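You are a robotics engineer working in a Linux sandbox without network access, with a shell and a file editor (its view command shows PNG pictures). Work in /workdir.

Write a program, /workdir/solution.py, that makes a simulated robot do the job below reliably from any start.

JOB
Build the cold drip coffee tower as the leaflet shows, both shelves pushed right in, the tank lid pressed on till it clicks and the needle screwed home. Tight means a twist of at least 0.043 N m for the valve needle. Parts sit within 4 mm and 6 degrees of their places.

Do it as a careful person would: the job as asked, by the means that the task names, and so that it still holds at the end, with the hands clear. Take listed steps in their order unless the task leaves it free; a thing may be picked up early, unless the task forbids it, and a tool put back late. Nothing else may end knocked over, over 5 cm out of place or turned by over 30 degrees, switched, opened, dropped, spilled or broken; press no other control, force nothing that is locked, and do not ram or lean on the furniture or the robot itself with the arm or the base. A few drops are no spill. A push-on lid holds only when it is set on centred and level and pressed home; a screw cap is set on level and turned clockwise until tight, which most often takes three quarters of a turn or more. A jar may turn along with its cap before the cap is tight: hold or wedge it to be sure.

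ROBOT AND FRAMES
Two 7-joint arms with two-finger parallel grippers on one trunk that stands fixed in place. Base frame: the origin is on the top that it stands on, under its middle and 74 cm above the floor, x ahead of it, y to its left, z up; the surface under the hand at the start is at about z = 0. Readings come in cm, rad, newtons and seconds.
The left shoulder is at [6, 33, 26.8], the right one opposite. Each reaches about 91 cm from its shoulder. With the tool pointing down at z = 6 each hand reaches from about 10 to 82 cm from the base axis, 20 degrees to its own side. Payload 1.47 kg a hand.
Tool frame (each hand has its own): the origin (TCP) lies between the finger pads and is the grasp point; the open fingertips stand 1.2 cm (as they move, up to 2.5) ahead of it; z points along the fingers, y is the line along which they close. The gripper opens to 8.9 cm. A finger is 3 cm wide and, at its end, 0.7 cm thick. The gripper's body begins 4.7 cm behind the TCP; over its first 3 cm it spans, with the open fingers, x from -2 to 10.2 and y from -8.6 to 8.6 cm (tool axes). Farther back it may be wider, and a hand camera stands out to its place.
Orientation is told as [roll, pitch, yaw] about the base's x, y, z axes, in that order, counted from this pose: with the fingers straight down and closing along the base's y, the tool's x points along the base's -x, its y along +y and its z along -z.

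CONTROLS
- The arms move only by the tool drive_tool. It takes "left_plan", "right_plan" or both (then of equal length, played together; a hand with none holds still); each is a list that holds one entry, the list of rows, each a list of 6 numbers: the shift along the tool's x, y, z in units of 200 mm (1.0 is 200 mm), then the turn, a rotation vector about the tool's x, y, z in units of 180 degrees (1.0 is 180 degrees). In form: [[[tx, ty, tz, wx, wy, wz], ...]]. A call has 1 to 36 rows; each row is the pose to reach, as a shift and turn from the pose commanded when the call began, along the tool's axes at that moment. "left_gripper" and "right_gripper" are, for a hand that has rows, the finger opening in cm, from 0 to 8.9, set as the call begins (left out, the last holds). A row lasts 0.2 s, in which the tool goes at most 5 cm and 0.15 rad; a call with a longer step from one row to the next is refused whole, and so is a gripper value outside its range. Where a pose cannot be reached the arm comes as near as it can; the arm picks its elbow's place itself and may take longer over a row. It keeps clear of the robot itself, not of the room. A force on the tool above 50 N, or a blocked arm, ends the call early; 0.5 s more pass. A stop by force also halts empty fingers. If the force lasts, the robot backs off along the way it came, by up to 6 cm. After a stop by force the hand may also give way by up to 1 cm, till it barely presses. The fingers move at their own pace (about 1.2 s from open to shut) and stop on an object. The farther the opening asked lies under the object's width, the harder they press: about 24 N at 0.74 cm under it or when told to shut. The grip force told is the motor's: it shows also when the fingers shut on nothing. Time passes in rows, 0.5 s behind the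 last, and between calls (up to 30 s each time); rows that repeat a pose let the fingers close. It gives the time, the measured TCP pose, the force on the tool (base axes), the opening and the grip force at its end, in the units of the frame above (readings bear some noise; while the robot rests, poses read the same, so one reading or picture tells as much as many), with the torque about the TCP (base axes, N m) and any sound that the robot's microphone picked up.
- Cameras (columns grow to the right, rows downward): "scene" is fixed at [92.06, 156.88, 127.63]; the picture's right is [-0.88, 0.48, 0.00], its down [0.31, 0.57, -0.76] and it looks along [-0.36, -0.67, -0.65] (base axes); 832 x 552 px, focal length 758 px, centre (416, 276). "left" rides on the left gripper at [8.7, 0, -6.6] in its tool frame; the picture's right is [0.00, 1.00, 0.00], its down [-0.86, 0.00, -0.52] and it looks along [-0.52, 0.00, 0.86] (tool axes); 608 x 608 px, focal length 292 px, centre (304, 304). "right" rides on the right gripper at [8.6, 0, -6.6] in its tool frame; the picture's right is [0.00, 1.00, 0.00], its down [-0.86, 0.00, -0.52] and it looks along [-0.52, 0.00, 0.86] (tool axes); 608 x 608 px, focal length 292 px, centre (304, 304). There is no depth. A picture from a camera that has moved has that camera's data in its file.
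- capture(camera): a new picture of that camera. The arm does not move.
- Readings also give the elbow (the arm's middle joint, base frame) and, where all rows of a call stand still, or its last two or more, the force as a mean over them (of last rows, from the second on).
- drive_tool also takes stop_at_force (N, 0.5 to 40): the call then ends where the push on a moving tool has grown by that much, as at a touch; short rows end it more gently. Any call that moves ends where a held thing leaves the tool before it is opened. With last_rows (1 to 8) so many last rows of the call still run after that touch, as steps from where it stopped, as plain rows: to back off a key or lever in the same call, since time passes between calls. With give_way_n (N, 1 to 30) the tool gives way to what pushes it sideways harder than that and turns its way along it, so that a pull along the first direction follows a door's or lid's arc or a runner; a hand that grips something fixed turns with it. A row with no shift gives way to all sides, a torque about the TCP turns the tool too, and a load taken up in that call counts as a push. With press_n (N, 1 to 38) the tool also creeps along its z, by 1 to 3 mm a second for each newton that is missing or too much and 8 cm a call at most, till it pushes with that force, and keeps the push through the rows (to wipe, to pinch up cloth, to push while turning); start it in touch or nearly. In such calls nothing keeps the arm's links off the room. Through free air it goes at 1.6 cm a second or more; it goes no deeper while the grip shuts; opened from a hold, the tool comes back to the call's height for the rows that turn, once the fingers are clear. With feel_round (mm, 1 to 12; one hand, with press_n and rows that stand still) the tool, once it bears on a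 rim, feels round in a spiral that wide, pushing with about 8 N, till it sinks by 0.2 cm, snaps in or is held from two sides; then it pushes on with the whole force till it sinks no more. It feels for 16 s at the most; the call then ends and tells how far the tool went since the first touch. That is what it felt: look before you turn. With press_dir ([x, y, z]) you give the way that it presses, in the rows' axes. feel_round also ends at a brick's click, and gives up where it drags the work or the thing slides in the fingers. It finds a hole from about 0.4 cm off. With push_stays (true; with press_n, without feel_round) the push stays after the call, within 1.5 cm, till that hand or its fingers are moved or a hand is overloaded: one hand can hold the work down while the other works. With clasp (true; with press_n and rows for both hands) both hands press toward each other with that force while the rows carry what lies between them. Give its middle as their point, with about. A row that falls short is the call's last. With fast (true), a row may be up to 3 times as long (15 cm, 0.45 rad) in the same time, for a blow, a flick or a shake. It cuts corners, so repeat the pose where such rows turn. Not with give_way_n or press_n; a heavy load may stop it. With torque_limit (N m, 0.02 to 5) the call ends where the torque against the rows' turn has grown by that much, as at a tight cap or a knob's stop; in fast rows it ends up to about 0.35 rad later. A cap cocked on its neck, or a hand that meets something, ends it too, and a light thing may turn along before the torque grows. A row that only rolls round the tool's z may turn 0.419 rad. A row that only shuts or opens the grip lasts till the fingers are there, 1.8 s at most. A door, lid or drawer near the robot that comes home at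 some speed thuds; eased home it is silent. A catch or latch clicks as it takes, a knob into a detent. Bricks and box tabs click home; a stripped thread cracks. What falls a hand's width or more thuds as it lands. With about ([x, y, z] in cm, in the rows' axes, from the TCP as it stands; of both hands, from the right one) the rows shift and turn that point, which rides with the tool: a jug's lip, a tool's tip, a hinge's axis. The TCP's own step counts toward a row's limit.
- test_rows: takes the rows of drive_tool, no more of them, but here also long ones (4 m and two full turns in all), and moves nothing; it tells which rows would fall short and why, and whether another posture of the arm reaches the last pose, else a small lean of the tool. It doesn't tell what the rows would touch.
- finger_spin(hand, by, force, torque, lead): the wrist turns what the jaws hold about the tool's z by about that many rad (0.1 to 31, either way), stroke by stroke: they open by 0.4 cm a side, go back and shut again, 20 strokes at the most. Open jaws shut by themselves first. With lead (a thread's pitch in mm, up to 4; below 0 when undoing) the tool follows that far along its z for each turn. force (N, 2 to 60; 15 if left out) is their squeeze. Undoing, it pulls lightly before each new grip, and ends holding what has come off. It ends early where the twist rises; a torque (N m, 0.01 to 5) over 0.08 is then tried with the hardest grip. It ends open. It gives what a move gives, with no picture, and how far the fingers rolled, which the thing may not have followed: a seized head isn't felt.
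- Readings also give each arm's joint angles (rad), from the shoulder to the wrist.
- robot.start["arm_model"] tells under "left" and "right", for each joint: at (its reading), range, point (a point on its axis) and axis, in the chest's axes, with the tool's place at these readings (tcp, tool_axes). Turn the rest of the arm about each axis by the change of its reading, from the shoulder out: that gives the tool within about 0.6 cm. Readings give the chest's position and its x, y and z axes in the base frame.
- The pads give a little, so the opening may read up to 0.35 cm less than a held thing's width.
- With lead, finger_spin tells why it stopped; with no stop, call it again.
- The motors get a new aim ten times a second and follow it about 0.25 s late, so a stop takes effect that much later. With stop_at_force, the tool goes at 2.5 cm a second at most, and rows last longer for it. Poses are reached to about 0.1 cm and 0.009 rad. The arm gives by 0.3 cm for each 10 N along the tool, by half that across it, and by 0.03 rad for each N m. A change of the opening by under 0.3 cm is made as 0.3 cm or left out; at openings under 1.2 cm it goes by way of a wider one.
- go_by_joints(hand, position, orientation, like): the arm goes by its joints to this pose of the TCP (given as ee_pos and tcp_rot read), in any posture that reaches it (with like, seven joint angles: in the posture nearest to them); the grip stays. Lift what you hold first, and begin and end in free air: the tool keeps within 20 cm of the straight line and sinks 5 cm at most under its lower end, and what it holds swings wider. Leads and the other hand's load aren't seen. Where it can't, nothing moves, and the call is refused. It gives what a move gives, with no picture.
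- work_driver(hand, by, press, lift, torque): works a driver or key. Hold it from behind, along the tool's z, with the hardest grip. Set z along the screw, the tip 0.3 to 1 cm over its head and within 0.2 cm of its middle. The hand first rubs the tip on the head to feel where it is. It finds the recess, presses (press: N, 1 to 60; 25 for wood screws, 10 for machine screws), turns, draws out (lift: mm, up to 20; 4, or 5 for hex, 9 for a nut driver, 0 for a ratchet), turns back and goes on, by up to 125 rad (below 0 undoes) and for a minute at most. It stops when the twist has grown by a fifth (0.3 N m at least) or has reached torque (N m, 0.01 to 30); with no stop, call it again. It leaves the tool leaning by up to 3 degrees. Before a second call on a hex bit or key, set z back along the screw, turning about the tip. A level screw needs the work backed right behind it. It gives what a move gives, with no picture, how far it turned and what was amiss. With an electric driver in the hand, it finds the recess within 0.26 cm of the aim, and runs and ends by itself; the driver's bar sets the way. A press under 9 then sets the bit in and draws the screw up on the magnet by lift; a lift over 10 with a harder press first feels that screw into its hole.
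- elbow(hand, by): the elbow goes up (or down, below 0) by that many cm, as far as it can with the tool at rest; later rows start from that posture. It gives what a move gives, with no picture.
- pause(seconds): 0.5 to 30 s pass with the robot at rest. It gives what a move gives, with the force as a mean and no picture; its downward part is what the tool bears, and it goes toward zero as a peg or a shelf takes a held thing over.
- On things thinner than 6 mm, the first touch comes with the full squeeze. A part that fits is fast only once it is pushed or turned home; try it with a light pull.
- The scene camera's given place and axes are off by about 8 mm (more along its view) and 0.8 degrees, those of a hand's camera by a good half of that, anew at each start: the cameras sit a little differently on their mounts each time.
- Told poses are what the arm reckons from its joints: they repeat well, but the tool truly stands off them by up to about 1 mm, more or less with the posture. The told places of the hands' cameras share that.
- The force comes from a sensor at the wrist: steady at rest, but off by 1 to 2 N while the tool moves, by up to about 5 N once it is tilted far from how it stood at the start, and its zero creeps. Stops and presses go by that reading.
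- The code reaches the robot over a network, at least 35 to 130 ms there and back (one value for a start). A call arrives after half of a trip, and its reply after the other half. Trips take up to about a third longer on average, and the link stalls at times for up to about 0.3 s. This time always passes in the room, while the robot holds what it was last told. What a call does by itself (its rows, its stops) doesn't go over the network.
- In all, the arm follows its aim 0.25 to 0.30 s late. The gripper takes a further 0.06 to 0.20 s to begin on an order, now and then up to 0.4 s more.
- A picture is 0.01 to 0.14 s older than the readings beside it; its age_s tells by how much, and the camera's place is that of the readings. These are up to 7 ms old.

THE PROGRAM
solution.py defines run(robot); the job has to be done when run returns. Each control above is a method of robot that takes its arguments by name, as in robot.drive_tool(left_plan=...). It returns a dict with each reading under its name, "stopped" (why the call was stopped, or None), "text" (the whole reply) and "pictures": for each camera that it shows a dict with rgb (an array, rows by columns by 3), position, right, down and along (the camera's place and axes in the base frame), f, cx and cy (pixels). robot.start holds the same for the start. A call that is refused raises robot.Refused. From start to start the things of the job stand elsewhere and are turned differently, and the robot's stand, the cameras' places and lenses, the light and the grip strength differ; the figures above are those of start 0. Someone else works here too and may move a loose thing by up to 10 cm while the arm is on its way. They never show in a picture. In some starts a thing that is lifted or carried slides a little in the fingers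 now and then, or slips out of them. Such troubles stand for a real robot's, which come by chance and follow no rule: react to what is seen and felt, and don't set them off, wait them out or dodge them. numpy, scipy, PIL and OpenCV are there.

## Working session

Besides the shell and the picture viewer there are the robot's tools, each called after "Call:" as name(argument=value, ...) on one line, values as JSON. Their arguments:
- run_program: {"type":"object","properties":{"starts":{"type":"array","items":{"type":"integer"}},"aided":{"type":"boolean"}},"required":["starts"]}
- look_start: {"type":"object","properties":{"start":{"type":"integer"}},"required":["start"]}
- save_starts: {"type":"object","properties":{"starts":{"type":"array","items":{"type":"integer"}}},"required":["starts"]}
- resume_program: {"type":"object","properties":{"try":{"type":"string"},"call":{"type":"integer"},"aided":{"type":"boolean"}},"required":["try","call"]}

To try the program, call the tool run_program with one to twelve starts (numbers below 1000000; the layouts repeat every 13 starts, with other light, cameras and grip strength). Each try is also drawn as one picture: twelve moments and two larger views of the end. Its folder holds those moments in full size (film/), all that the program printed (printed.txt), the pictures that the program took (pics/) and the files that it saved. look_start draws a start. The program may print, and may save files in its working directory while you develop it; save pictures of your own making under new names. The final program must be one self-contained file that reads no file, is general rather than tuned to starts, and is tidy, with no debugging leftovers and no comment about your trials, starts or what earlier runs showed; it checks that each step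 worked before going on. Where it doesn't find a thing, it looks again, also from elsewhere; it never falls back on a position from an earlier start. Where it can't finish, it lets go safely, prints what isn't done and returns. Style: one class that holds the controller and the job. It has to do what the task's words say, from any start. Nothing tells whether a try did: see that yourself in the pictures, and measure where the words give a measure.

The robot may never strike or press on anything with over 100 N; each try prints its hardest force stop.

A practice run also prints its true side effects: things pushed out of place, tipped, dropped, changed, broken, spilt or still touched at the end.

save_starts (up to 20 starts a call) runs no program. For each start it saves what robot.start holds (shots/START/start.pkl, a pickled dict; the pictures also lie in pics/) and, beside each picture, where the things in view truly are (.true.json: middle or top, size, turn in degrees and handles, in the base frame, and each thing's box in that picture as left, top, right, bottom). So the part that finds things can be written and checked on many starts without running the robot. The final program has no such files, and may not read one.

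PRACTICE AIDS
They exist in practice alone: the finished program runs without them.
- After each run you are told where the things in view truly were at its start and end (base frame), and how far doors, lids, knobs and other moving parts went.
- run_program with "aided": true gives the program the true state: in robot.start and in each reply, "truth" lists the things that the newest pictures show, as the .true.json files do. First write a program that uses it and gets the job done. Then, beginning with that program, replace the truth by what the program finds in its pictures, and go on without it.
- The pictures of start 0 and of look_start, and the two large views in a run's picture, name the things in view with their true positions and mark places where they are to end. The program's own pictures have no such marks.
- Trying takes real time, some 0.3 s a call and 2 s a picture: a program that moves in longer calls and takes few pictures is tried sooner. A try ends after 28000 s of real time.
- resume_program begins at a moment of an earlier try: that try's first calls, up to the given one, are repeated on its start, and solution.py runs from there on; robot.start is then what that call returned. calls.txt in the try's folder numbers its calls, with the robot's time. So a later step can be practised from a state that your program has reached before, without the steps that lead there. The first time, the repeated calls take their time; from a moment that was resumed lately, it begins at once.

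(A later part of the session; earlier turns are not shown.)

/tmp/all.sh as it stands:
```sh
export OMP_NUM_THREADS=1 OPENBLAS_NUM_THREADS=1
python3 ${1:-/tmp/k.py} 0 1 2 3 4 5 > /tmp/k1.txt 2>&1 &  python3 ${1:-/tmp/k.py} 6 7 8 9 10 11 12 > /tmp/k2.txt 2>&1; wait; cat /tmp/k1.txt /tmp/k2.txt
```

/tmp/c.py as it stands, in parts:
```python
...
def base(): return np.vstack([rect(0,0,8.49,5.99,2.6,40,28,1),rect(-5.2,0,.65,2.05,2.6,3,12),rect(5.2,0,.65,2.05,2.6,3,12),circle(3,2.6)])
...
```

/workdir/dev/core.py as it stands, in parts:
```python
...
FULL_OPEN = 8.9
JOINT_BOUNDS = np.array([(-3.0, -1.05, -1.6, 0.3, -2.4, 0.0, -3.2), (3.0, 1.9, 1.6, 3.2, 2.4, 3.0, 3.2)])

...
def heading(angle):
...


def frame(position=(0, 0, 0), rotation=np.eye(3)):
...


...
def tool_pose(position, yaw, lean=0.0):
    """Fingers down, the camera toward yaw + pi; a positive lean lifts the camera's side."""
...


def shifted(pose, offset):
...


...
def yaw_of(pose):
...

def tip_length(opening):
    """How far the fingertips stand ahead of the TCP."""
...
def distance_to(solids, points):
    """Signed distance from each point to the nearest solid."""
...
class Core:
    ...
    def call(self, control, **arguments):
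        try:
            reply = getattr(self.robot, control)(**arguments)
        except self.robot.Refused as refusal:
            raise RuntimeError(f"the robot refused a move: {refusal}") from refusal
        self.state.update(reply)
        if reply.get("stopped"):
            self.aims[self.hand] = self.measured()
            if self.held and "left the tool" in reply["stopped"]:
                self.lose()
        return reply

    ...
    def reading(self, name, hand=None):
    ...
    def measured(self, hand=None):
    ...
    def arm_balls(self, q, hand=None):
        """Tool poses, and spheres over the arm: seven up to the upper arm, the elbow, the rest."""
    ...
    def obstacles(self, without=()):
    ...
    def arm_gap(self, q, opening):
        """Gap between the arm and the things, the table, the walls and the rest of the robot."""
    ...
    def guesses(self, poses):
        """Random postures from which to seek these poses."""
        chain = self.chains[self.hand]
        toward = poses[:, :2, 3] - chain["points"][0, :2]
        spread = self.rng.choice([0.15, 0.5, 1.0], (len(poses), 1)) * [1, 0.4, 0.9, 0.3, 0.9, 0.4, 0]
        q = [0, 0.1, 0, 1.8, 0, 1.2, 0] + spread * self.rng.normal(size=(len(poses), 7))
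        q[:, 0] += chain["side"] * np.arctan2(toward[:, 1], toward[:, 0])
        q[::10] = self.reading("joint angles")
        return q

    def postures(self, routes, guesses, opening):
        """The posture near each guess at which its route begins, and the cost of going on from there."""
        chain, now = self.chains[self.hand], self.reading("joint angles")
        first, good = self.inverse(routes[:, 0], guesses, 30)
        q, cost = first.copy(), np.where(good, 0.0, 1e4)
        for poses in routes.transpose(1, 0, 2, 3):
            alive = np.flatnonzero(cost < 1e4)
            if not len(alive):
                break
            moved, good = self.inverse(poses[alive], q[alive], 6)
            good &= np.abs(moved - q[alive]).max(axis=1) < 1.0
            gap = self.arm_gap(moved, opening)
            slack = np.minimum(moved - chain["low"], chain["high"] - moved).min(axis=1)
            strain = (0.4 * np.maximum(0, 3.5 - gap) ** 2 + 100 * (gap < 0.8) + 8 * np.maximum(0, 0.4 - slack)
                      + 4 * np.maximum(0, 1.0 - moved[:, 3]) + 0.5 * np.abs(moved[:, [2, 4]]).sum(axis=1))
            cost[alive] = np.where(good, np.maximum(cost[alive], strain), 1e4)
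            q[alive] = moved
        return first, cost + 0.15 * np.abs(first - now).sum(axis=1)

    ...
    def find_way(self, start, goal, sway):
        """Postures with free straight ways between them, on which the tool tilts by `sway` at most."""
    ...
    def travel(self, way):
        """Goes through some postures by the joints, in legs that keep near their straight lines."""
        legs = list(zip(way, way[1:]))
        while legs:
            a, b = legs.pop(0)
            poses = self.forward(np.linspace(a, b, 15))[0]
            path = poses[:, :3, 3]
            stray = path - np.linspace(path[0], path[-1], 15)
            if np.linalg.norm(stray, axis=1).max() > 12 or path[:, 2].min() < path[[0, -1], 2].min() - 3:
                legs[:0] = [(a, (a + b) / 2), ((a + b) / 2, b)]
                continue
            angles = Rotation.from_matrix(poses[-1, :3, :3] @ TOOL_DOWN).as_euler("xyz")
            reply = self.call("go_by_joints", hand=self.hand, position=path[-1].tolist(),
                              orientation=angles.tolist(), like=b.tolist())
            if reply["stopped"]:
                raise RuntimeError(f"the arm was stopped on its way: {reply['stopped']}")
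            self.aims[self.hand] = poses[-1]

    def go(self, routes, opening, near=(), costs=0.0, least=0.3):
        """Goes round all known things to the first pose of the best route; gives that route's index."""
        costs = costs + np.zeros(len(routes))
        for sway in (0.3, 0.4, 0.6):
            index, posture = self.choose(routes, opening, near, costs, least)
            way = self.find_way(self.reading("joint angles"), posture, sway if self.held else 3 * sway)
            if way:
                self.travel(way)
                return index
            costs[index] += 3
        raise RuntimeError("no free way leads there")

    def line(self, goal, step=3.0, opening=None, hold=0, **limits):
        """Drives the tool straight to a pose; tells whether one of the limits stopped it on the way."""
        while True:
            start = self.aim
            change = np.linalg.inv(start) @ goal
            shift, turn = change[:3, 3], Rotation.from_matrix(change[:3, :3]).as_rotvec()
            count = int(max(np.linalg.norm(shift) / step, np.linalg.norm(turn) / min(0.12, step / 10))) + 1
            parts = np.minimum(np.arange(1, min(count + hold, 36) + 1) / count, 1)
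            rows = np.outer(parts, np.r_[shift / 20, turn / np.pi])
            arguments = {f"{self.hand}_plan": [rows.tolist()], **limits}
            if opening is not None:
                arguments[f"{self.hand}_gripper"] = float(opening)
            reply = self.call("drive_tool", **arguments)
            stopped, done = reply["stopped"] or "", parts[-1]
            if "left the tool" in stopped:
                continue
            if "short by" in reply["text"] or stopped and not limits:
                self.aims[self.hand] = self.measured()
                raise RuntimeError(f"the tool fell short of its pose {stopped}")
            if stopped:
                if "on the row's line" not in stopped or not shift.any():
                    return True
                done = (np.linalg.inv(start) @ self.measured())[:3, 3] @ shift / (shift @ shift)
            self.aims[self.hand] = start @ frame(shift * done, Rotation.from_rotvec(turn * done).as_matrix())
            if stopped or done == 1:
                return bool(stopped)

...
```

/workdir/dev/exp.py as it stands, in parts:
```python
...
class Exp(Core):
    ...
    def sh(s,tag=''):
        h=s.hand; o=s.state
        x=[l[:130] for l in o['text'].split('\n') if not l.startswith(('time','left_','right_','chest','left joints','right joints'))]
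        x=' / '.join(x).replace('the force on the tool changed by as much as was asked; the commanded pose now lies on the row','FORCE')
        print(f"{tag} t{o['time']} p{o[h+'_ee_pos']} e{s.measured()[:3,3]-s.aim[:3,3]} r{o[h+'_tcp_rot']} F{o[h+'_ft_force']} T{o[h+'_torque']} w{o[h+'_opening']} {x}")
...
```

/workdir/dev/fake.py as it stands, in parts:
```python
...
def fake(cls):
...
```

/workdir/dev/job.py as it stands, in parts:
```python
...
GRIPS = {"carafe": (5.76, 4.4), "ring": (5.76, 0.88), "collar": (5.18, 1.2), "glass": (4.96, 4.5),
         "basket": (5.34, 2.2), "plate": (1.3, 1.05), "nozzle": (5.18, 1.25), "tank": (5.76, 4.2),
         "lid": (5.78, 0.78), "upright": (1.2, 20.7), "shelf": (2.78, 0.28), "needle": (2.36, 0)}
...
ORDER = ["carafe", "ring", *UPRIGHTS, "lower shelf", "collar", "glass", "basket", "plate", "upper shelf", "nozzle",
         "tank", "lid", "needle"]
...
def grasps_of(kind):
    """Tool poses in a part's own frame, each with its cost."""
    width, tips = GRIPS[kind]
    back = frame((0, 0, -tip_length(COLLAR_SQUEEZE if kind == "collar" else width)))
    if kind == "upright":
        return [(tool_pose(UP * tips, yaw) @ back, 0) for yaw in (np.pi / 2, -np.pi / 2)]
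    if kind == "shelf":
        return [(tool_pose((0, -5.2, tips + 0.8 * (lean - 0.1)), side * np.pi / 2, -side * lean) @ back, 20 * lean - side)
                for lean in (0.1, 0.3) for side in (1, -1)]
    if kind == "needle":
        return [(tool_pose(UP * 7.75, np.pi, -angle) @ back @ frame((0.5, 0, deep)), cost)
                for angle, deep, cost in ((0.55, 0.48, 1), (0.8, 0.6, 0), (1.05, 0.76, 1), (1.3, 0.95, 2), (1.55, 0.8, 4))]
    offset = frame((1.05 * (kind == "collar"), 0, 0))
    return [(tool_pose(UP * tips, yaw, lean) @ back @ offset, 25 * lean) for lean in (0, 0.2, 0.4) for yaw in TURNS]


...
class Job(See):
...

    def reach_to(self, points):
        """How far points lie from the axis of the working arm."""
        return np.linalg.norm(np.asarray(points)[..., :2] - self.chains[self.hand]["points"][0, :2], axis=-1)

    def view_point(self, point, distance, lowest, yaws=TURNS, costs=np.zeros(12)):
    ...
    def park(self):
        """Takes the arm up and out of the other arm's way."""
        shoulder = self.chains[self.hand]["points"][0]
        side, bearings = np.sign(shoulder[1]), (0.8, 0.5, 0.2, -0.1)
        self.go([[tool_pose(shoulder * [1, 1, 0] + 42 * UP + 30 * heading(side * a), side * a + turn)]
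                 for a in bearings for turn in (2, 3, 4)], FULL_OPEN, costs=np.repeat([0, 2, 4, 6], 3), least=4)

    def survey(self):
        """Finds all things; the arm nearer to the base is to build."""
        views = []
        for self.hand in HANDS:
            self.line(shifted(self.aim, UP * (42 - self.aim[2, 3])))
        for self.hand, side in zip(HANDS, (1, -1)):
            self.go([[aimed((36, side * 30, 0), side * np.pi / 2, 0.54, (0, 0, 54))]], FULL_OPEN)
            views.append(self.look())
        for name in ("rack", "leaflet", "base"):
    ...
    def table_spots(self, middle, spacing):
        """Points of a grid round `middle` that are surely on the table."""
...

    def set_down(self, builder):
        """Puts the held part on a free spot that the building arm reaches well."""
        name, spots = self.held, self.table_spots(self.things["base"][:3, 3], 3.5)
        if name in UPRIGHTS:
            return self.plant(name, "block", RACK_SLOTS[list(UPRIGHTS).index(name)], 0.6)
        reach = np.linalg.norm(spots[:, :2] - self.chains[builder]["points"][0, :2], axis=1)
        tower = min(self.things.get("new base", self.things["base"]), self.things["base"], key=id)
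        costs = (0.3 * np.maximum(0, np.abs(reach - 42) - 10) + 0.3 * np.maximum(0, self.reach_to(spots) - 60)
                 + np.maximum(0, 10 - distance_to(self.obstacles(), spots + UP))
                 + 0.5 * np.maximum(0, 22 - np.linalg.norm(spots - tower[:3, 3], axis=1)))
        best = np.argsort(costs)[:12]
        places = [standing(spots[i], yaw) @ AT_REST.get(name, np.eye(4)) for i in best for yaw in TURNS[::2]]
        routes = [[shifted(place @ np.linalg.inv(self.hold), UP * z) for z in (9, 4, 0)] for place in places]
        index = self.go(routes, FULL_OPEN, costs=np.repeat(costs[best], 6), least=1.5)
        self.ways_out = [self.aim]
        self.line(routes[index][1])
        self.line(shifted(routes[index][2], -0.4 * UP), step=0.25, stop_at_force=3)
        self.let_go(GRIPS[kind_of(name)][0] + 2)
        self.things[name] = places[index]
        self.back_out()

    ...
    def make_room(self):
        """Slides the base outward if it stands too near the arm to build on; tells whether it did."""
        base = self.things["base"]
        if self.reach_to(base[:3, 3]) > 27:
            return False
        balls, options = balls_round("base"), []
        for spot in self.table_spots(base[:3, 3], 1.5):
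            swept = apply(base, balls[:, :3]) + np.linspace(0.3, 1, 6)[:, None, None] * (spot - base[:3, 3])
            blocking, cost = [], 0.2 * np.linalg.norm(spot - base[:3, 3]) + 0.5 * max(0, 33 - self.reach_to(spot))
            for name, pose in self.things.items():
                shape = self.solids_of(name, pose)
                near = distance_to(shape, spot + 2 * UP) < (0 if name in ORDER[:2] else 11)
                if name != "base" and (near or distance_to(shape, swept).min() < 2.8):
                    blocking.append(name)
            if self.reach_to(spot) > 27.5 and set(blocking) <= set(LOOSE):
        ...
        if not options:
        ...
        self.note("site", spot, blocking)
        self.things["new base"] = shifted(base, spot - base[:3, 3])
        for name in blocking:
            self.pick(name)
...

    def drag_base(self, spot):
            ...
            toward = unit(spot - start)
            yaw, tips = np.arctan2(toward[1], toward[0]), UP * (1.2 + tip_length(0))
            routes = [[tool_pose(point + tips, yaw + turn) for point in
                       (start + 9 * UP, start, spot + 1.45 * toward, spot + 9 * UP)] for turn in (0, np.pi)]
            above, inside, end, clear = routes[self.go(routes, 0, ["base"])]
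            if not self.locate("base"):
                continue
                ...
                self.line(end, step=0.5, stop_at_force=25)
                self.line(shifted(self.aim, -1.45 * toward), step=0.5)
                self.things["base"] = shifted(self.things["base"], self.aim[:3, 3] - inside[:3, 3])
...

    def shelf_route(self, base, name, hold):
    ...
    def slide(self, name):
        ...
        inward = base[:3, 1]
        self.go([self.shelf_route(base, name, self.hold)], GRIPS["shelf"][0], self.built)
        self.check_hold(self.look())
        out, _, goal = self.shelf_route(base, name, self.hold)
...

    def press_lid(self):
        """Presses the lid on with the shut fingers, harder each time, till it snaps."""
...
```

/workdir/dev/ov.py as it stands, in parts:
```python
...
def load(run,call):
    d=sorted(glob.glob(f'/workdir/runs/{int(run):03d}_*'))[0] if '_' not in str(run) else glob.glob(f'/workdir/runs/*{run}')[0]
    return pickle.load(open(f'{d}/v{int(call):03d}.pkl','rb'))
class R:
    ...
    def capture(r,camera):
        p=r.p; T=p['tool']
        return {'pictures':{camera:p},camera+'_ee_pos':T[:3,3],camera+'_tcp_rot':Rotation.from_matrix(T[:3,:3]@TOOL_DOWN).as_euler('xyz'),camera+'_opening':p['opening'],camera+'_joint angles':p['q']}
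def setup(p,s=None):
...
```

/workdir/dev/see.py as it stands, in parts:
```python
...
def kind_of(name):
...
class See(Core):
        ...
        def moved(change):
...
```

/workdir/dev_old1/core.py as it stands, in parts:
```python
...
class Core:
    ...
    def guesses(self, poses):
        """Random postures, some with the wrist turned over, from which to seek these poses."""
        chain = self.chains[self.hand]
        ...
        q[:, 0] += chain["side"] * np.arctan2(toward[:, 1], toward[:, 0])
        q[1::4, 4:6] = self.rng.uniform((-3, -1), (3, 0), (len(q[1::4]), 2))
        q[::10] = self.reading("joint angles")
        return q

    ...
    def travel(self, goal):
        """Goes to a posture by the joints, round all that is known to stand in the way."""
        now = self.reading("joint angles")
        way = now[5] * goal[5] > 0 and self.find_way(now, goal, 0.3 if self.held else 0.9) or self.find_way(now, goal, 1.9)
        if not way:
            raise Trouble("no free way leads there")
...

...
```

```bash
            self.note("stroke", press, pushing, twist)
            tight = tight + 1 if twist > TIGHT_TWIST else 0
            if tight == 2:
                break
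            if twist > 0.025 and not tight:
                press = min(press + 0.15, 0.8)
        self.back_out()
        self.things["needle"][2, 3] = self.things["lid"][2, 3] + 1.6 - 7.0
        self.check_seat(self.look(), "needle", [0.1, 0.1, 0.3, 0, 0, 0])
        if tight < 2:
            raise RuntimeError("it did not come tight")

    def assemble(self, name):
        """Takes a part to its place; after a mishap it looks again, takes a new grip or seeks the part."""
        for attempt in range(6):
            try:
                if not self.held:
                    self.pick(name)
                (self.stack if name in SEATS else self.plant if name in UPRIGHTS else self.slide)(name)
                self.built.append(name)
                return
            except RuntimeError as trouble:
                print(f"{name}: {trouble}")
            try:
                self.back_out()
                if self.held and attempt % 2:
                    self.set_down(self.hand)
                elif not self.held and attempt == 1 and name in self.things:
                    self.fetch(name)
            except RuntimeError as trouble:
                print(f"{name}: {trouble}")
        raise RuntimeError(f"the {name} is not in its place")

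    def build(self):
        views = self.survey()
        self.measure_base([] if self.make_room() else views)
        for name in ORDER:
            self.assemble(name)
            if name == "lid":
                self.press_lid()
        self.screw_needle()
        self.park()
E
python3 - <<'E'
s=open('/workdir/dev/fake.py').read()
s=s.replace("except Trouble","except RuntimeError").replace("o=dict(text=text,stopped=stopped)","o=dict(text=text,stopped=stopped,heard='snap')").replace("h+'_torque':np.zeros(3)","h+'_torque':np.array([0,0,.1*(r.w[h]<3)]),h+'_gripper_force':0")
s=s.replace("job.GRIPS[kind_of(s.now)][0] if w==0 else None","job.GRIPS[kind_of(s.now)][0] if w==0 and s.picking else None")
s=s.replace("        def pick(s,name,*a,**k): s.now=name; return cls.pick(s,name,*a,**k)","""        picking=False
        def pick(s,name,*a,**k):
            s.now=name; s.picking=True
            try: return cls.pick(s,name,*a,**k)
            finally: s.picking=False
        def drag_base(s,spot): s.now='drag'; print('   drag',s.things['base'][:2,3],spot[:2],s.reach_to(spot).round()); cls.drag_base(s,spot); s.true['base']=s.things['base']
        def set_down(s,b): print('   set down',s.held,s.hand); cls.set_down(s,b)
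        def view_point(s,*a):
            n,s.now=s.now,''; v=cls.view_point(s,*a); s.now=n; s.nov+=not v; return v
        nov=0""")
open('/workdir/dev/fake.py','w').write(s)
E
cat > /tmp/k.py <<'E'
import sys,os; sys.path.insert(0,'/workdir/dev'); os.environ['OMP_NUM_THREADS']='1'
from fake import *
import traceback
F=fake(Job)
for st in map(int,sys.argv[1:]):
    s=F(st); t=time.time(); s.now=''
    try:
        s.build()
        print(st,'ok',len(s.looks),'missed views',s.nov,f'{time.time()-t:.0f}s dist {s.robot.dist:.0f}',flush=True)
    except RuntimeError as e: print(st,'FAILED',s.now,s.held,e,[f.name for f in traceback.extract_tb(e.__traceback__)[2:]],flush=True)
E
timeout 570 bash /tmp/all.sh | cut -c1-200
```

```text
   set down carafe left
   drag [20.  25.8] [35.  27.3] 30.0
   FAIL drag None handgap [13.22  8.46  8.24 13.47] r16z13:10000.8(0) r16z4:10000.8(0) r31z4:1.7(173) r30z13:1.2(159)
0 FAILED drag None no free posture reaches there ['make_room', 'drag_base', 'drag_base', 'go', 'choose', 'choose']
   drag [24.9 31.5] [36.9 30. ] 31.0
   FAIL drag None handgap [13.17  8.13  8.33 12.27] r19z13:10000.9(0) r19z4:10000.9(0) r32z4:3.3(40) r31z13:1.7(84)
1 FAILED drag None no free posture reaches there ['make_room', 'drag_base', 'drag_base', 'go', 'choose', 'choose']
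   FAIL basket basket handgap [ 2.85  4.2  -0.01 -1.41] r22z33:10000.7(0) r27z33:10000.7(0) r27z21:10000.8(0) r27z18:10000.8(0)
basket: there is no room for the hand
   FAIL basket basket handgap [ 2.85  4.2  -0.01 -1.41] r22z33:10000.7(0) r27z33:10000.7(0) r27z21:10000.8(0) r27z18:10000.8(0)
basket: there is no room for the hand
   set down basket left
2 ok 73 missed views 0 44s dist 87
   FAIL plate None handgap [ 7.15  2.73 -1.17] r38z12:1.5(152) r38z8:1.7(151) r38z3:1.8(154)
3 FAILED plate None there is no room for the hand ['make_room', 'pick', 'pick', 'go', 'choose', 'choose']
   FAIL upper shelf None handgap [17.34 15.78 15.35] r52z12:126.9(0) r52z7:111.2(0) r52z3:105.0(0)
upper shelf: no free posture reaches there
   FAIL upper shelf None handgap [17.34 15.78 15.35] r52z12:126.9(0) r52z7:111.2(0) r52z3:105.0(0)
upper shelf: no free posture reaches there
   FAIL upper shelf None handgap [17.34 15.78 15.35] r14z12:10000.7(0) r14z7:10000.8(0) r14z3:10000.8(0)
upper shelf: no free posture reaches there
   FAIL upper shelf None handgap [17.34 15.78 15.35] r52z12:126.5(0) r52z7:111.0(0) r52z3:105.0(0)
upper shelf: no free posture reaches there
   FAIL upper shelf None handgap [17.34 15.78 15.35] r52z12:126.5(0) r52z7:111.0(0) r52z3:105.0(0)
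upper shelf: no free posture reaches there
   FAIL upper shelf None handgap [17.34 15.78 15.35] r52z12:126.5(0) r52z7:111.0(0) r52z3:105.0(0)
upper shelf: no free posture reaches there
   FAIL upper shelf None handgap [17.34 15.78 15.35] r52z12:126.5(0) r52z7:111.0(0) r52z3:105.0(0)
upper shelf: no free posture reaches there
4 FAILED upper shelf None the upper shelf is not in its place ['assemble']
   FAIL collar None handgap [8.04 8.04 8.04] r16z13:10000.8(0) r16z8:10000.8(0) r16z4:10000.8(0)
collar: no free posture reaches there
   FAIL collar None handgap [8.04 8.04 8.04] r16z13:10000.8(0) r16z8:10000.8(0) r16z4:10000.8(0)
collar: no free posture reaches there
   set down collar right
5 ok 73 missed views 0 48s dist 76
   drag [ 22.2 -23.7] [ 28.2 -14.7] 29.0
   FAIL drag None handgap [14.58  9.    8.92 13.31] r19z13:10001.1(0) r19z4:10001.2(0) r30z4:2.2(162) r29z13:2.4(117)
6 FAILED drag None no free posture reaches there ['make_room', 'drag_base', 'drag_base', 'go', 'choose', 'choose']
   FAIL first upright None handgap [3.36 1.82 1.16] r21z30:4.7(25) r21z27:111.1(0) r21z24:10000.8(0)
first upright: no free posture reaches there
   FAIL first upright None handgap [3.36 1.82 1.16] r21z30:4.9(24) r21z27:111.0(0) r21z24:10000.9(0)
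first upright: no free posture reaches there
   set down first upright right
   FAIL first upright None handgap [3.36 1.82 1.16] r21z30:4.9(26) r21z27:110.6(0) r21z24:10001.1(0)
first upright: no free posture reaches there
   FAIL first upright None handgap [3.36 1.82 1.16] r21z30:4.8(23) r21z27:110.8(0) r21z24:10000.5(0)
first upright: no free posture reaches there
   FAIL first upright None handgap [3.36 1.82 1.16] r21z30:4.8(23) r21z27:110.8(0) r21z24:10001.1(0)
first upright: no free posture reaches there
   FAIL first upright None handgap [3.36 1.82 1.16] r21z30:4.8(27) r21z27:110.9(0) r21z24:10001.1(0)
first upright: no free posture reaches there
7 FAILED first upright None the first upright is not in its place ['assemble']
8 ok 71 missed views 0 35s dist 74
   FAIL ring None handgap [9.63 7.55 5.85] r12z12:10000.5(0) r12z8:10000.4(0) r12z3:10000.4(0)
ring: no free posture reaches there
   FAIL ring None handgap [9.63 7.55 5.85] r12z12:10000.5(0) r12z8:10000.4(0) r12z3:10000.4(0)
ring: no free posture reaches there
   FAIL ring None handgap [9.63 7.55 5.85] r69z12:115.7(0) r69z8:118.1(0) r69z3:130.5(0)
ring: no free posture reaches there
   FAIL ring None handgap [9.63 7.55 5.85] r12z12:10000.4(0) r12z8:10000.5(0) r12z3:10000.6(0)
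ring: no free posture reaches there
   FAIL ring None handgap [9.63 7.55 5.85] r12z12:10000.4(0) r12z8:10000.4(0) r12z3:10000.6(0)
ring: no free posture reaches there
   FAIL ring None handgap [9.63 7.55 5.85] r12z12:10000.4(0) r12z8:10000.5(0) r12z3:10000.6(0)
ring: no free posture reaches there
   FAIL ring None handgap [9.63 7.55 5.85] r12z12:10000.4(0) r12z8:10000.5(0) r12z3:10000.6(0)
ring: no free posture reaches there
9 FAILED ring None the ring is not in its place ['assemble']
   drag [30.2 25.6] [31.7 21.1] 28.0
10 ok 72 missed views 0 38s dist 85
   FAIL needle None handgap [5.14 5.39 4.45] r23z12:120.0(0) r23z7:6.7(4) r23z3:4.6(19)
needle: no free posture reaches there
   FAIL needle None handgap [5.14 5.39 4.45] r23z12:120.2(0) r23z7:6.7(6) r23z3:4.6(18)
needle: no free posture reaches there
   set down needle right
11 ok 73 missed views 0 43s dist 77
12 ok 71 missed views 0 34s dist 65
```

```bash
cd /workdir; python3 - <<'E'
def rep(a,b):
    global s
    assert s.count(a)>=1,a
    s=s.replace(a,b)
s=open('dev/core.py').read()
rep("np.array([(-3.0, -1.05, -1.6, 0.3, -2.4, 0.0, -3.2), (3.0, 1.9, 1.6, 3.2, 2.4, 3.0, 3.2)])","np.array([(-3.0, -1.2, -2.0, 0.3, -3.2, -1.7, -3.2), (3.0, 1.9, 2.0, 3.2, 3.2, 3.0, 3.2)])")
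rep('''"""Random postures from which to seek these poses."""''','''"""Random postures, some with the wrist turned over, from which to seek these poses."""''')
rep("[1, 0.4, 0.9, 0.3, 0.9, 0.4, 0]","[1, 0.5, 1.2, 0.3, 1.4, 0.5, 0]")
rep("        q[::10] = self.reading","        q[1::4, 4:6] = self.rng.uniform((-3, -1), (3, 0), (len(q[1::4]), 2))\n        q[::10] = self.reading")
rep("0.5 * np.abs(moved[:, [2, 4]]).sum(axis=1))","0.5 * np.abs(moved[:, [2, 4]]).sum(axis=1)\n                      + 4 * np.maximum(0, 0.35 - np.abs(moved[:, 5])) + 4 * (moved[:, 5] < 0))")
rep("return first, cost + 0.15 * np.abs(first - now).sum(axis=1)","return first, cost + 0.15 * np.abs(first - now).sum(axis=1) + (8 if self.held else 2) * (first[:, 5] * now[5] < 0)")
rep("for sway in (0.3, 0.4, 0.6):","for sway in (0.3, 0.5, 1.9, 1.9):")
rep('''            way = self.find_way(self.reading("joint angles"), posture, sway if self.held else 3 * sway)
''','''            now = self.reading("joint angles")
            way = self.find_way(now, posture, 1.9 if now[5] * posture[5] < 0 else sway + 0.6 * (not self.held))
''')
open('dev/core.py','w').write(s)
s=open('dev/job.py').read()
rep('''    def set_down(self, builder):
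        """Puts the held part on a free spot that the building arm reaches well."""
        name, spots = self.held, self.table_spots(self.things["base"][:3, 3], 3.5)
''','''    def set_down(self, builder, site=None):
        """Puts the held part on a free spot that the building arm reaches well, away from the tower's site."""
        site = self.things["base"][:3, 3] if site is None else site
        name, spots = self.held, self.table_spots(site, 3.5)
''')
rep('''        tower = min(self.things.get("new base", self.things["base"]), self.things["base"], key=id)
''','')
rep("0.5 * np.maximum(0, 22 - np.linalg.norm(spots - tower[:3, 3], axis=1)))","0.1 * np.maximum(0, 24 - np.linalg.norm(spots - site, axis=1)) ** 2)")
rep('''        self.things["new base"] = shifted(base, spot - base[:3, 3])
''','')
rep('''            self.set_down(self.hand)
        del self.things["new base"]
''','''            self.set_down(self.hand, spot)
''')
open('dev/job.py','w').write(s)
s=open('dev/fake.py').read()
rep("def set_down(s,b): print('   set down',s.held,s.hand); cls.set_down(s,b)","""def set_down(s,*b): print('   set down',s.held,s.hand); cls.set_down(s,*b)
        def travel(s,way):
            if way[0][5]*way[-1][5]<0: s.odd=s.odd+[s.now.replace(' ','')[:7]+'*'*bool(s.held)+'+-'[int(way[-1][5]<0)]]
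            cls.travel(s,way)
        odd=[]""")
open('dev/fake.py','w').write(s)
E
sed -i "s/dist {s.robot.dist:.0f}',/dist {s.robot.dist:.0f}',*s.odd,/" /tmp/k.py
timeout 570 bash /tmp/all.sh | cut -c1-200
```

```text
   set down carafe left
   drag [20.  25.8] [35.  27.3] 30.0
   FAIL drag None handgap [13.22  8.46  8.24 13.47] r16z13:9.9(10) r16z4:11.8(7) r31z4:1.5(151) r30z13:1.0(130)
0 FAILED drag None no free posture reaches there ['make_room', 'drag_base', 'drag_base', 'go', 'choose', 'choose']
   drag [24.9 31.5] [36.9 30. ] 31.0
1 ok 72 missed views 0 51s dist 99 drag- +
2 ok 71 missed views 0 56s dist 91 basket- plate+
   set down plate left
   drag [24.1 24.6] [39.1 29.1] 33.0
3 ok 74 missed views 0 67s dist 84 drag- + needle- needle+
   FAIL upper shelf None handgap [17.34 15.78 15.35] r52z12:126.1(0) r52z7:110.8(0) r52z3:105.0(0)
upper shelf: no free posture reaches there
   FAIL upper shelf None handgap [17.34 15.78 15.35] r52z12:126.1(0) r52z7:110.8(0) r52z3:105.0(0)
upper shelf: no free posture reaches there
   set down upper shelf right
   FAIL upper shelf None handgap [17.11 15.53 15.1 ] r49z12:125.0(0) r49z7:110.3(0) r49z3:104.3(0)
upper shelf: no free posture reaches there
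   FAIL upper shelf None handgap [17.11 15.53 15.1 ] r49z12:125.0(0) r49z7:110.3(0) r49z3:104.3(0)
upper shelf: no free posture reaches there
   FAIL upper shelf None handgap [17.11 15.53 15.1 ] r49z12:125.0(0) r49z7:110.3(0) r49z3:104.3(0)
upper shelf: no free posture reaches there
   FAIL upper shelf None handgap [17.11 15.53 15.1 ] r49z12:125.0(0) r49z7:110.3(0) r49z3:104.3(0)
upper shelf: no free posture reaches there
4 FAILED upper shelf None the upper shelf is not in its place ['assemble']
5 ok 71 missed views 0 52s dist 74 collar- glass+
   drag [ 22.2 -23.7] [ 28.2 -14.7] 29.0
   FAIL upper shelf None handgap [16.91 15.18 14.52] r56z12:144.3(0) r56z7:143.8(0) r56z3:151.7(0)
upper shelf: no free posture reaches there
   FAIL upper shelf None handgap [16.91 15.18 14.52] r56z12:144.3(0) r56z7:143.7(0) r56z3:151.7(0)
upper shelf: no free posture reaches there
   FAIL upper shelf None handgap [16.91 15.18 14.52] r11z12:10000.9(0) r11z7:10000.9(0) r11z3:10000.8(0)
upper shelf: no free posture reaches there
   FAIL upper shelf None handgap [16.91 15.18 14.52] r56z12:141.5(0) r56z7:140.9(0) r56z3:148.9(0)
upper shelf: no free posture reaches there
   FAIL upper shelf None handgap [16.91 15.18 14.52] r56z12:141.5(0) r56z7:140.9(0) r56z3:148.9(0)
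upper shelf: no free posture reaches there
   FAIL upper shelf None handgap [16.91 15.18 14.52] r56z12:141.5(0) r56z7:140.9(0) r56z3:148.9(0)
upper shelf: no free posture reaches there
   FAIL upper shelf None handgap [16.91 15.18 14.52] r56z12:141.5(0) r56z7:140.8(0) r56z3:148.9(0)
upper shelf: no free posture reaches there
6 FAILED upper shelf None the upper shelf is not in its place ['assemble']
7 ok 71 missed views 0 88s dist 68 needle- needle+
8 ok 71 missed views 0 38s dist 75
9 ok 71 missed views 0 66s dist 97 ring- firstup+ lowersh- collar+ basket- plate+
   drag [30.2 25.6] [31.7 21.1] 28.0
10 ok 72 missed views 0 56s dist 78
11 ok 71 missed views 0 43s dist 67 needle- needle+
12 ok 71 missed views 0 31s dist 65
```

```bash
cd /workdir; cat > /tmp/t.py <<'E'
import sys,os; sys.path.insert(0,'/workdir/dev')
from fake import *
F=fake(Job)
for st in (4,6):
    s=F(st); s.now=''; s.survey(); o=HANDS[s.hand=='left']
    q=s.reading('joint angles',o); print(st,o,q); print(s.arm_balls(q,o)[1][0,3:9].round(0).tolist())
    for g,c in grasps_of('shelf'):
        P=s.things['upper shelf']@g
        qq,cost=s.postures(np.tile(P,(200,1,1,1)),s.guesses(np.tile(P,(200,1,1))),5); i=cost.argmin(); s.arm_gap(qq[i:i+1],5)
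        print(P[:3,3],cost[i].round(1),s.why[:,0])
s=F(0); s.now=''; s.survey()
s.things.pop('carafe')
for end in ((35,27.3),(32,26.8),(29,26.5),(26,26.3)):
  for turn in (0,np.pi,.5,-.5,np.pi+.5,np.pi-.5):
    R=np.array([tool_pose((*p,z),.1+turn) for p,z in [((20,25.8),13),((20,25.8),3.6)]+[(np.array([20,25.8])*(1-t)+t*np.array(end),3.6) for t in (.33,.66,1)]])
    qq,cost=s.postures(np.tile(R,(400,1,1,1)),s.guesses(np.tile(R[0],(400,1,1))),0); print(end,round(turn,1),cost.min().round(1),(cost<50).sum(),qq[cost.argmin()])
E
python3 /tmp/t.py
```

```text
4 right [-0.91 -0.63  0.43  1.97  0.25  1.75 -1.17]
[[6.0, -33.0, 27.0, 5.0], [12.0, -28.0, 27.0, 5.0], [8.0, -26.0, 33.0, 5.0], [2.0, -26.0, 39.0, 5.0], [-2.0, -23.0, 45.0, 5.0], [-0.0, -21.0, 53.0, 5.0]]
[  7.87 -18.8    2.75] 113.6 [ 8.84 15.95 -2.09 -2.09 17.12 13.01 14.11]
[  7.87 -18.8    2.75] 113.5 [ 8.85 15.95 -2.09 -2.09 17.11 12.69 18.61]
[  7.39 -18.85   2.81] 104.9 [13.52 15.28  0.64  0.46 17.44 10.82 12.49]
[  7.39 -18.85   2.81] 105.0 [13.5  15.28  0.64  0.46 17.44 10.79 16.12]
6 left [-0.94 -0.64  0.44  1.97  0.26  1.75 -1.47]
[[6.0, 33.0, 27.0, 5.0], [12.0, 29.0, 27.0, 5.0], [8.0, 26.0, 33.0, 5.0], [2.0, 25.0, 39.0, 5.0], [-2.0, 22.0, 44.0, 5.0], [-0.0, 21.0, 53.0, 5.0]]
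[ 9.32 22.5   2.75] 135.1 [ 9.38 15.95 -5.78 -5.78 18.52 13.48 19.64]
[ 9.32 22.5   2.75] 135.5 [ 9.4  15.95 -5.78 -5.78 18.52 13.46 19.64]
[ 9.07 22.91  2.81] 148.5 [14.14 15.28 -7.43 -7.43 19.57 12.83 18.81]
[ 9.07 22.91  2.81] 148.9 [14.54 15.28 -7.43 -7.43 19.56 11.49 18.81]
(35, 27.3) 0 123.1 0 [-0.83 -0.81  0.83  2.82 -2.47 -1.05 -0.46]
(35, 27.3) 3.1 116.6 0 [ 1.88 -0.91 -0.87  2.84  2.4  -1.12 -1.41]
(35, 27.3) 0.5 119.2 0 [ 1.67 -0.72 -0.78  2.81  2.55 -0.98  1.99]
(35, 27.3) -0.5 117.8 0 [ 1.8  -0.83 -0.84  2.83  2.46 -1.06  1.13]
(35, 27.3) 3.6 116.3 0 [ 1.98 -1.02 -0.91  2.86  2.34 -1.2  -0.8 ]
(35, 27.3) 2.6 116.7 0 [ 2.04 -1.09 -0.93  2.87  2.3  -1.26 -1.73]
(32, 26.8) 0 122.7 0 [-0.77 -0.76  0.8   2.81 -2.51 -1.01 -0.4 ]
(32, 26.8) 3.1 115.8 0 [ 1.87 -0.9  -0.87  2.84  2.41 -1.11 -1.43]
(32, 26.8) 0.5 118.0 0 [ 1.69 -0.73 -0.79  2.81  2.54 -0.99  2.01]
(32, 26.8) -0.5 118.1 0 [ 1.67 -0.72 -0.78  2.8   2.55 -0.98  0.98]
(32, 26.8) 3.6 115.6 0 [ 1.91 -0.94 -0.88  2.85  2.39 -1.14 -0.88]
(32, 26.8) 2.6 115.5 0 [ 1.95 -0.98 -0.9   2.85  2.36 -1.18 -1.84]
(29, 26.5) 0 116.3 0 [ 1.97 -1.01 -0.91  2.86  2.34 -1.2   1.83]
(29, 26.5) 3.1 114.8 0 [ 1.81 -0.84 -0.84  2.83  2.45 -1.07 -1.5 ]
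(29, 26.5) 0.5 120.9 0 [-0.61 -0.65  0.72  2.79 -2.62 -0.94  0.27]
(29, 26.5) -0.5 117.6 0 [ 1.67 -0.72 -0.78  2.81  2.55 -0.99  0.99]
(29, 26.5) 3.6 115.0 0 [ 1.8  -0.83 -0.84  2.83  2.46 -1.06 -1.01]
(29, 26.5) 2.6 114.7 0 [ 1.83 -0.86 -0.85  2.83  2.44 -1.08 -1.97]
(26, 26.3) 0 114.5 0 [ 1.75 -0.79 -0.82  2.82  2.49 -1.03  1.58]
(26, 26.3) 3.1 114.0 0 [ 1.77 -0.8  -0.83  2.82  2.48 -1.04 -1.54]
(26, 26.3) 0.5 119.1 0 [-0.51 -0.6   0.67  2.78 -2.68 -0.9   0.37]
(26, 26.3) -0.5 117.4 0 [ 1.59 -0.67 -0.74  2.79  2.6  -0.95  0.91]
(26, 26.3) 3.6 114.1 0 [ 1.79 -0.82 -0.83  2.82  2.47 -1.05 -1.02]
(26, 26.3) 2.6 113.9 0 [ 1.79 -0.82 -0.84  2.82  2.47 -1.05 -2.02]
```

```bash
cd /workdir; python3 - <<'E'
def rep(a,b):
    global s
    assert s.count(a)>=1,a
    s=s.replace(a,b)
s=open('dev/job.py').read()
rep('''        return [(tool_pose((0, -5.2, tips + 0.8 * (lean - 0.1)), side * np.pi / 2, -side * lean) @ back, 20 * lean - side)
                for lean in (0.1, 0.3) for side in (1, -1)]''','''        return [(tool_pose((0, y, tips + up), side * np.pi / 2, -side * lean) @ back, cost - side) for side in (1, -1)
                for lean, y, up, cost in ((0.1, -5.2, 0, 1), (0.3, -5.2, 0.27, 8), (-0.4, -4.7, 0.42, 16), (-0.75, -4.7, 0.85, 20))]''')
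rep('''            yaw, tips = np.arctan2(toward[1], toward[0]), UP * (1.2 + tip_length(0))
            routes = [[tool_pose(point + tips, yaw + turn) for point in
                       (start + 9 * UP, start, spot + 1.45 * toward, spot + 9 * UP)] for turn in (0, np.pi)]
            above, inside, end, clear = routes[self.go(routes, 0, ["base"])]
''','''            yaw, back = np.arctan2(toward[1], toward[0]), frame((0, 0, -tip_length(0)))
            points = (start + 9 * UP, start, (start + spot) / 2, spot + 1.3 * toward, spot + 9 * UP)
            routes = [[tool_pose(point + UP * (1.2 + 1.4 * lean), yaw + turn, lean) @ back for point in points]
                      for turn, lean in ((0, 0), (np.pi, 0), (0, 0.3), (0, 0.55))]
            above, inside, _, end, _ = routes[self.go(routes, 0, ["base"], np.array([0, 0, 1, 2]))]
''')
rep("self.line(shifted(self.aim, -1.45 * toward), step=0.5)","self.line(shifted(self.aim, -1.3 * toward), step=0.5)")
rep('''        self.go([self.shelf_route(base, name, self.hold)], GRIPS["shelf"][0], self.built)
''','''        route = self.shelf_route(base, name, self.hold)
        if route[0][:3, 2] @ inward < 0:
            raise RuntimeError("it needs another grip")
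        self.go([route], GRIPS["shelf"][0], self.built)
''')
rep("42 * UP + 30 * heading(side * a)","40 * UP + 35 * heading(side * a)")
open('dev/job.py','w').write(s)
E
export OMP_NUM_THREADS=1 OPENBLAS_NUM_THREADS=1; (python3 /tmp/k.py 0 4 1 > /tmp/k1.txt 2>&1 &  python3 /tmp/k.py 6 3 > /tmp/k2.txt 2>&1; wait; cat /tmp/k1.txt /tmp/k2.txt) | cut -c1-200
```

```text
0 FAILED  None no free posture reaches there ['survey', 'park', 'go', 'choose', 'choose']
upper shelf: it needs another grip
upper shelf: it needs another grip
   set down upper shelf left
upper shelf: it needs another grip
upper shelf: it needs another grip
   set down upper shelf left
upper shelf: it needs another grip
upper shelf: it needs another grip
   set down upper shelf left
4 FAILED upper shelf None the upper shelf is not in its place ['assemble']
1 FAILED  None no free posture reaches there ['survey', 'park', 'go', 'choose', 'choose']
   drag [ 22.2 -23.7] [ 28.2 -14.7] 29.0
upper shelf: it needs another grip
upper shelf: it needs another grip
   set down upper shelf right
6 ok 74 missed views 0 142s dist 100 lowersh- glass+
3 FAILED  None no free posture reaches there ['survey', 'park', 'go', 'choose', 'choose']
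```

```bash
cd /workdir; python3 - <<'E'
def rep(a,b):
    global s
    assert s.count(a)>=1,a
    s=s.replace(a,b)
s=open('dev/job.py').read()
a=s.index("        side, bearings = np.sign(shoulder[1])"); b=s.index("    def survey(self):")
s=s[:a]+'''        options = [(tool_pose(shoulder * [1, 1, 0] + 41 * UP + radius * heading(bearing), bearing + turn),
                    0.2 * (35 - radius) + 4 * abs(bearing - 0.8 * np.sign(shoulder[1])))
                   for bearing in np.arange(-0.8, 0.9, 0.2) for radius in (27, 35) for turn in (2, 3, 4)]
        self.go([[pose] for pose, _ in options], FULL_OPEN, costs=np.array([cost for _, cost in options]), least=4)

'''+s[b:]
rep('''    def reach_to(self, points):
        """How far points lie from the axis of the working arm."""
        return np.linalg.norm(np.asarray(points)[..., :2] - self.chains[self.hand]["points"][0, :2], axis=-1)
''','''    def reach_to(self, points, hand=None):
        """How far points lie from the axis of an arm."""
        return np.linalg.norm(np.asarray(points)[..., :2] - self.chains[hand or self.hand]["points"][0, :2], axis=-1)
''')
a=s.index("        reach = np.linalg.norm(spots[:, :2]"); b=s.index("        best = np.argsort(costs)[:12]")
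s=s[:a]+'''        faults = [np.abs(self.reach_to(spots, builder) - 42) - 10, self.reach_to(spots) - 62,
                  32 - self.reach_to(spots, HANDS[builder == "left"]), 24 - np.linalg.norm(spots, axis=1),
                  22 - np.linalg.norm(spots - site, axis=1), 2 * (9 - distance_to(self.obstacles(), spots + UP))]
        costs = 0.1 * (np.maximum(faults, 0) ** 2).sum(axis=0)
'''+s[b:]
open('dev/job.py','w').write(s)
E
export OMP_NUM_THREADS=1 OPENBLAS_NUM_THREADS=1; (python3 /tmp/k.py 0 4 1 > /tmp/k1.txt 2>&1 &  python3 /tmp/k.py 6 3 > /tmp/k2.txt 2>&1; wait; cat /tmp/k1.txt /tmp/k2.txt) | cut -c1-200
```

```text
   set down carafe left
   drag [20.  25.8] [35.  27.3] 30.0
0 ok 74 missed views 0 58s dist 77 lowersh- collar+
upper shelf: it needs another grip
upper shelf: it needs another grip
   set down upper shelf left
4 ok 73 missed views 0 36s dist 66
   drag [24.9 31.5] [36.9 30. ] 31.0
1 ok 72 missed views 0 63s dist 95
   drag [ 22.2 -23.7] [ 28.2 -14.7] 29.0
upper shelf: it needs another grip
upper shelf: it needs another grip
   set down upper shelf right
6 ok 74 missed views 0 120s dist 111 lowersh- glass+ plate- uppersh+
   set down plate left
   drag [24.1 24.6] [39.1 29.1] 33.0
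3 ok 74 missed views 0 70s dist 87 needle- needle+
```

```bash
cd /workdir; cat > dev/dbg.py <<'E'
import pickle,time,os,glob,traceback
import job
from job import *
np.set_printoptions(precision=2,suppress=True,linewidth=200)
def fmt(a):
    if isinstance(a,np.ndarray) and a.shape==(4,4): return f"[{a[0,3]:.2f} {a[1,3]:.2f} {a[2,3]:.2f} y{np.degrees(yaw_of(a)):.1f} t{np.degrees(np.arccos(min(1,abs(a[2,2])))):.1f}]"
    if isinstance(a,(float,np.floating)): return f"{a:.2f}"
    return str(a)
class Dbg(Job):
    ncall=0; loud=False
    def __init__(s,robot):
        Job.__init__(s,robot); job.print=s.say
    def note(s,*a):
        t=' '.join([f"#{s.ncall}",*map(fmt,a)])
        open('log.txt','a').write(t+'\n')
        if s.loud: print(t)
    def say(s,*a):
        s.note(*a)
        if not s.loud: print(' '.join([f"#{s.ncall}",*map(fmt,a)])[:170])
    def call(s,control,**a):
        before=s.reading('joint angles'); n=s.state.get('time')
        try: o=Job.call(s,control,**a)
        except RuntimeError as e:
            s.ncall+=1; s.say('CALL',control,str(e)[:150]); raise
        s.ncall+=1
        if control=='go_by_joints':
            q=s.reading('joint angles'); d=np.abs(s.arm_balls(q)[1]-s.arm_balls(np.array(a['like']))[1]).max()
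            if o['stopped'] or d>5: s.note('GO off by',d,'from',before,'plan',np.array(a['like']),'got',q,o['stopped'])
        if control=='capture' and a['camera']!='scene':
            h=a['camera']; pic=dict(o['pictures'][h]); pic.update(truth=o.get('truth'),tool=s.measured(h),opening=float(s.reading('opening',h)),hand=h,q=s.reading('joint angles',h),things=dict(s.things),held=s.held,hold=s.hold,mount=s.mounts[h])
            pic['rgb']=cv2.imencode('.png',np.ascontiguousarray(pic['rgb']))[1]
            pickle.dump(pic,open(f'v{s.ncall:03d}.pkl','wb'))
        x=s.extra()
        if any(w in x for w in('leant','heard','50 N','above','blocked','left the','short by')): s.say('!!',control,x)
        return o
    def extra(s):
        x=[l[:160] for l in s.state['text'].split('\n') if not l.startswith(('time','left_','right_','chest','left joints','right joints','hardest'))]
        return ' / '.join(x).replace('the force on the tool changed by as much as was asked; the commanded pose now lies on the row','FORCE')
    def sh(s,tag=''):
        h=s.hand; o=s.state
        s.say(f"{tag} p{o[h+'_ee_pos']} e{s.measured()[:3,3]-s.aim[:3,3]} F{o[h+'_ft_force']} T{o[h+'_torque']} w{o[h+'_opening']} g{o[h+'_gripper_force']} {s.extra()}")
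    def ts(s,*ks):
        tr=s.state.get('truth') or []
        if tr: s.note('   TRUE',' | '.join(f"{t['name'].split()[-1]} {t['centre'][:2]} z{t['foot_top_z']} y{t['yaw']} t{t['tilt']}" for t in tr if t['name'].split()[-1] in ks))
    def check_hold(s,view):
        s.ts(kind_of(s.held)); Job.check_hold(s,view); s.note('   belief',s.measured()@s.hold)
    def check_seat(s,view,name,slack): s.ts(kind_of(name)); Job.check_seat(s,view,name,slack)
    def save(s,name):
        d={k:v for k,v in s.__dict__.items() if k not in('robot','state')}
        pickle.dump(d,open(f'st_{name.replace(" ","")}.pkl','wb')); s.note('SAVED',name,s.state['time'])
    def restore(s,run,name):
        s.__dict__.update(pickle.load(open(glob.glob(f'/workdir/runs/{run:03d}_*/st_{name.replace(" ","")}.pkl')[0],'rb')))
    def assemble(s,name): s.save(name); Job.assemble(s,name)
    def screw_needle(s): s.save('screw'); Job.screw_needle(s)
    def rest(s,name):
        for n in ORDER[ORDER.index(name):]:
            s.assemble(n)
            if n=='lid': s.press_lid()
        s.screw_needle(); s.park()
    def attempt(s,f,*a):
        t=time.process_time()
        try: f(*a); s.say('DONE',f'cpu {time.process_time()-t:.0f}')
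        except RuntimeError as e: s.say('GAVE UP',e,[x.name for x in traceback.extract_tb(e.__traceback__)[1:]])
E
sed -i "s|    return pickle.load(open(f'{d}/v{int(call):03d}.pkl','rb'))|    p=pickle.load(open(f'{d}/v{int(call):03d}.pkl','rb'))\n    if p['rgb'].ndim<3: p['rgb']=cv2.imdecode(p['rgb'],1)\n    return p|" dev/ov.py
cat > dev/full.py <<'E'
import sys
sys.path.insert(0,'/workdir/dev')
from dbg import *
def run(robot):
    s=Dbg(robot); s.attempt(s.build)
E
cp dev/full.py solution.py; df -h /workdir | tail -1
```

```text
/dev/vda        252G  2.4G   79G   3% /
```

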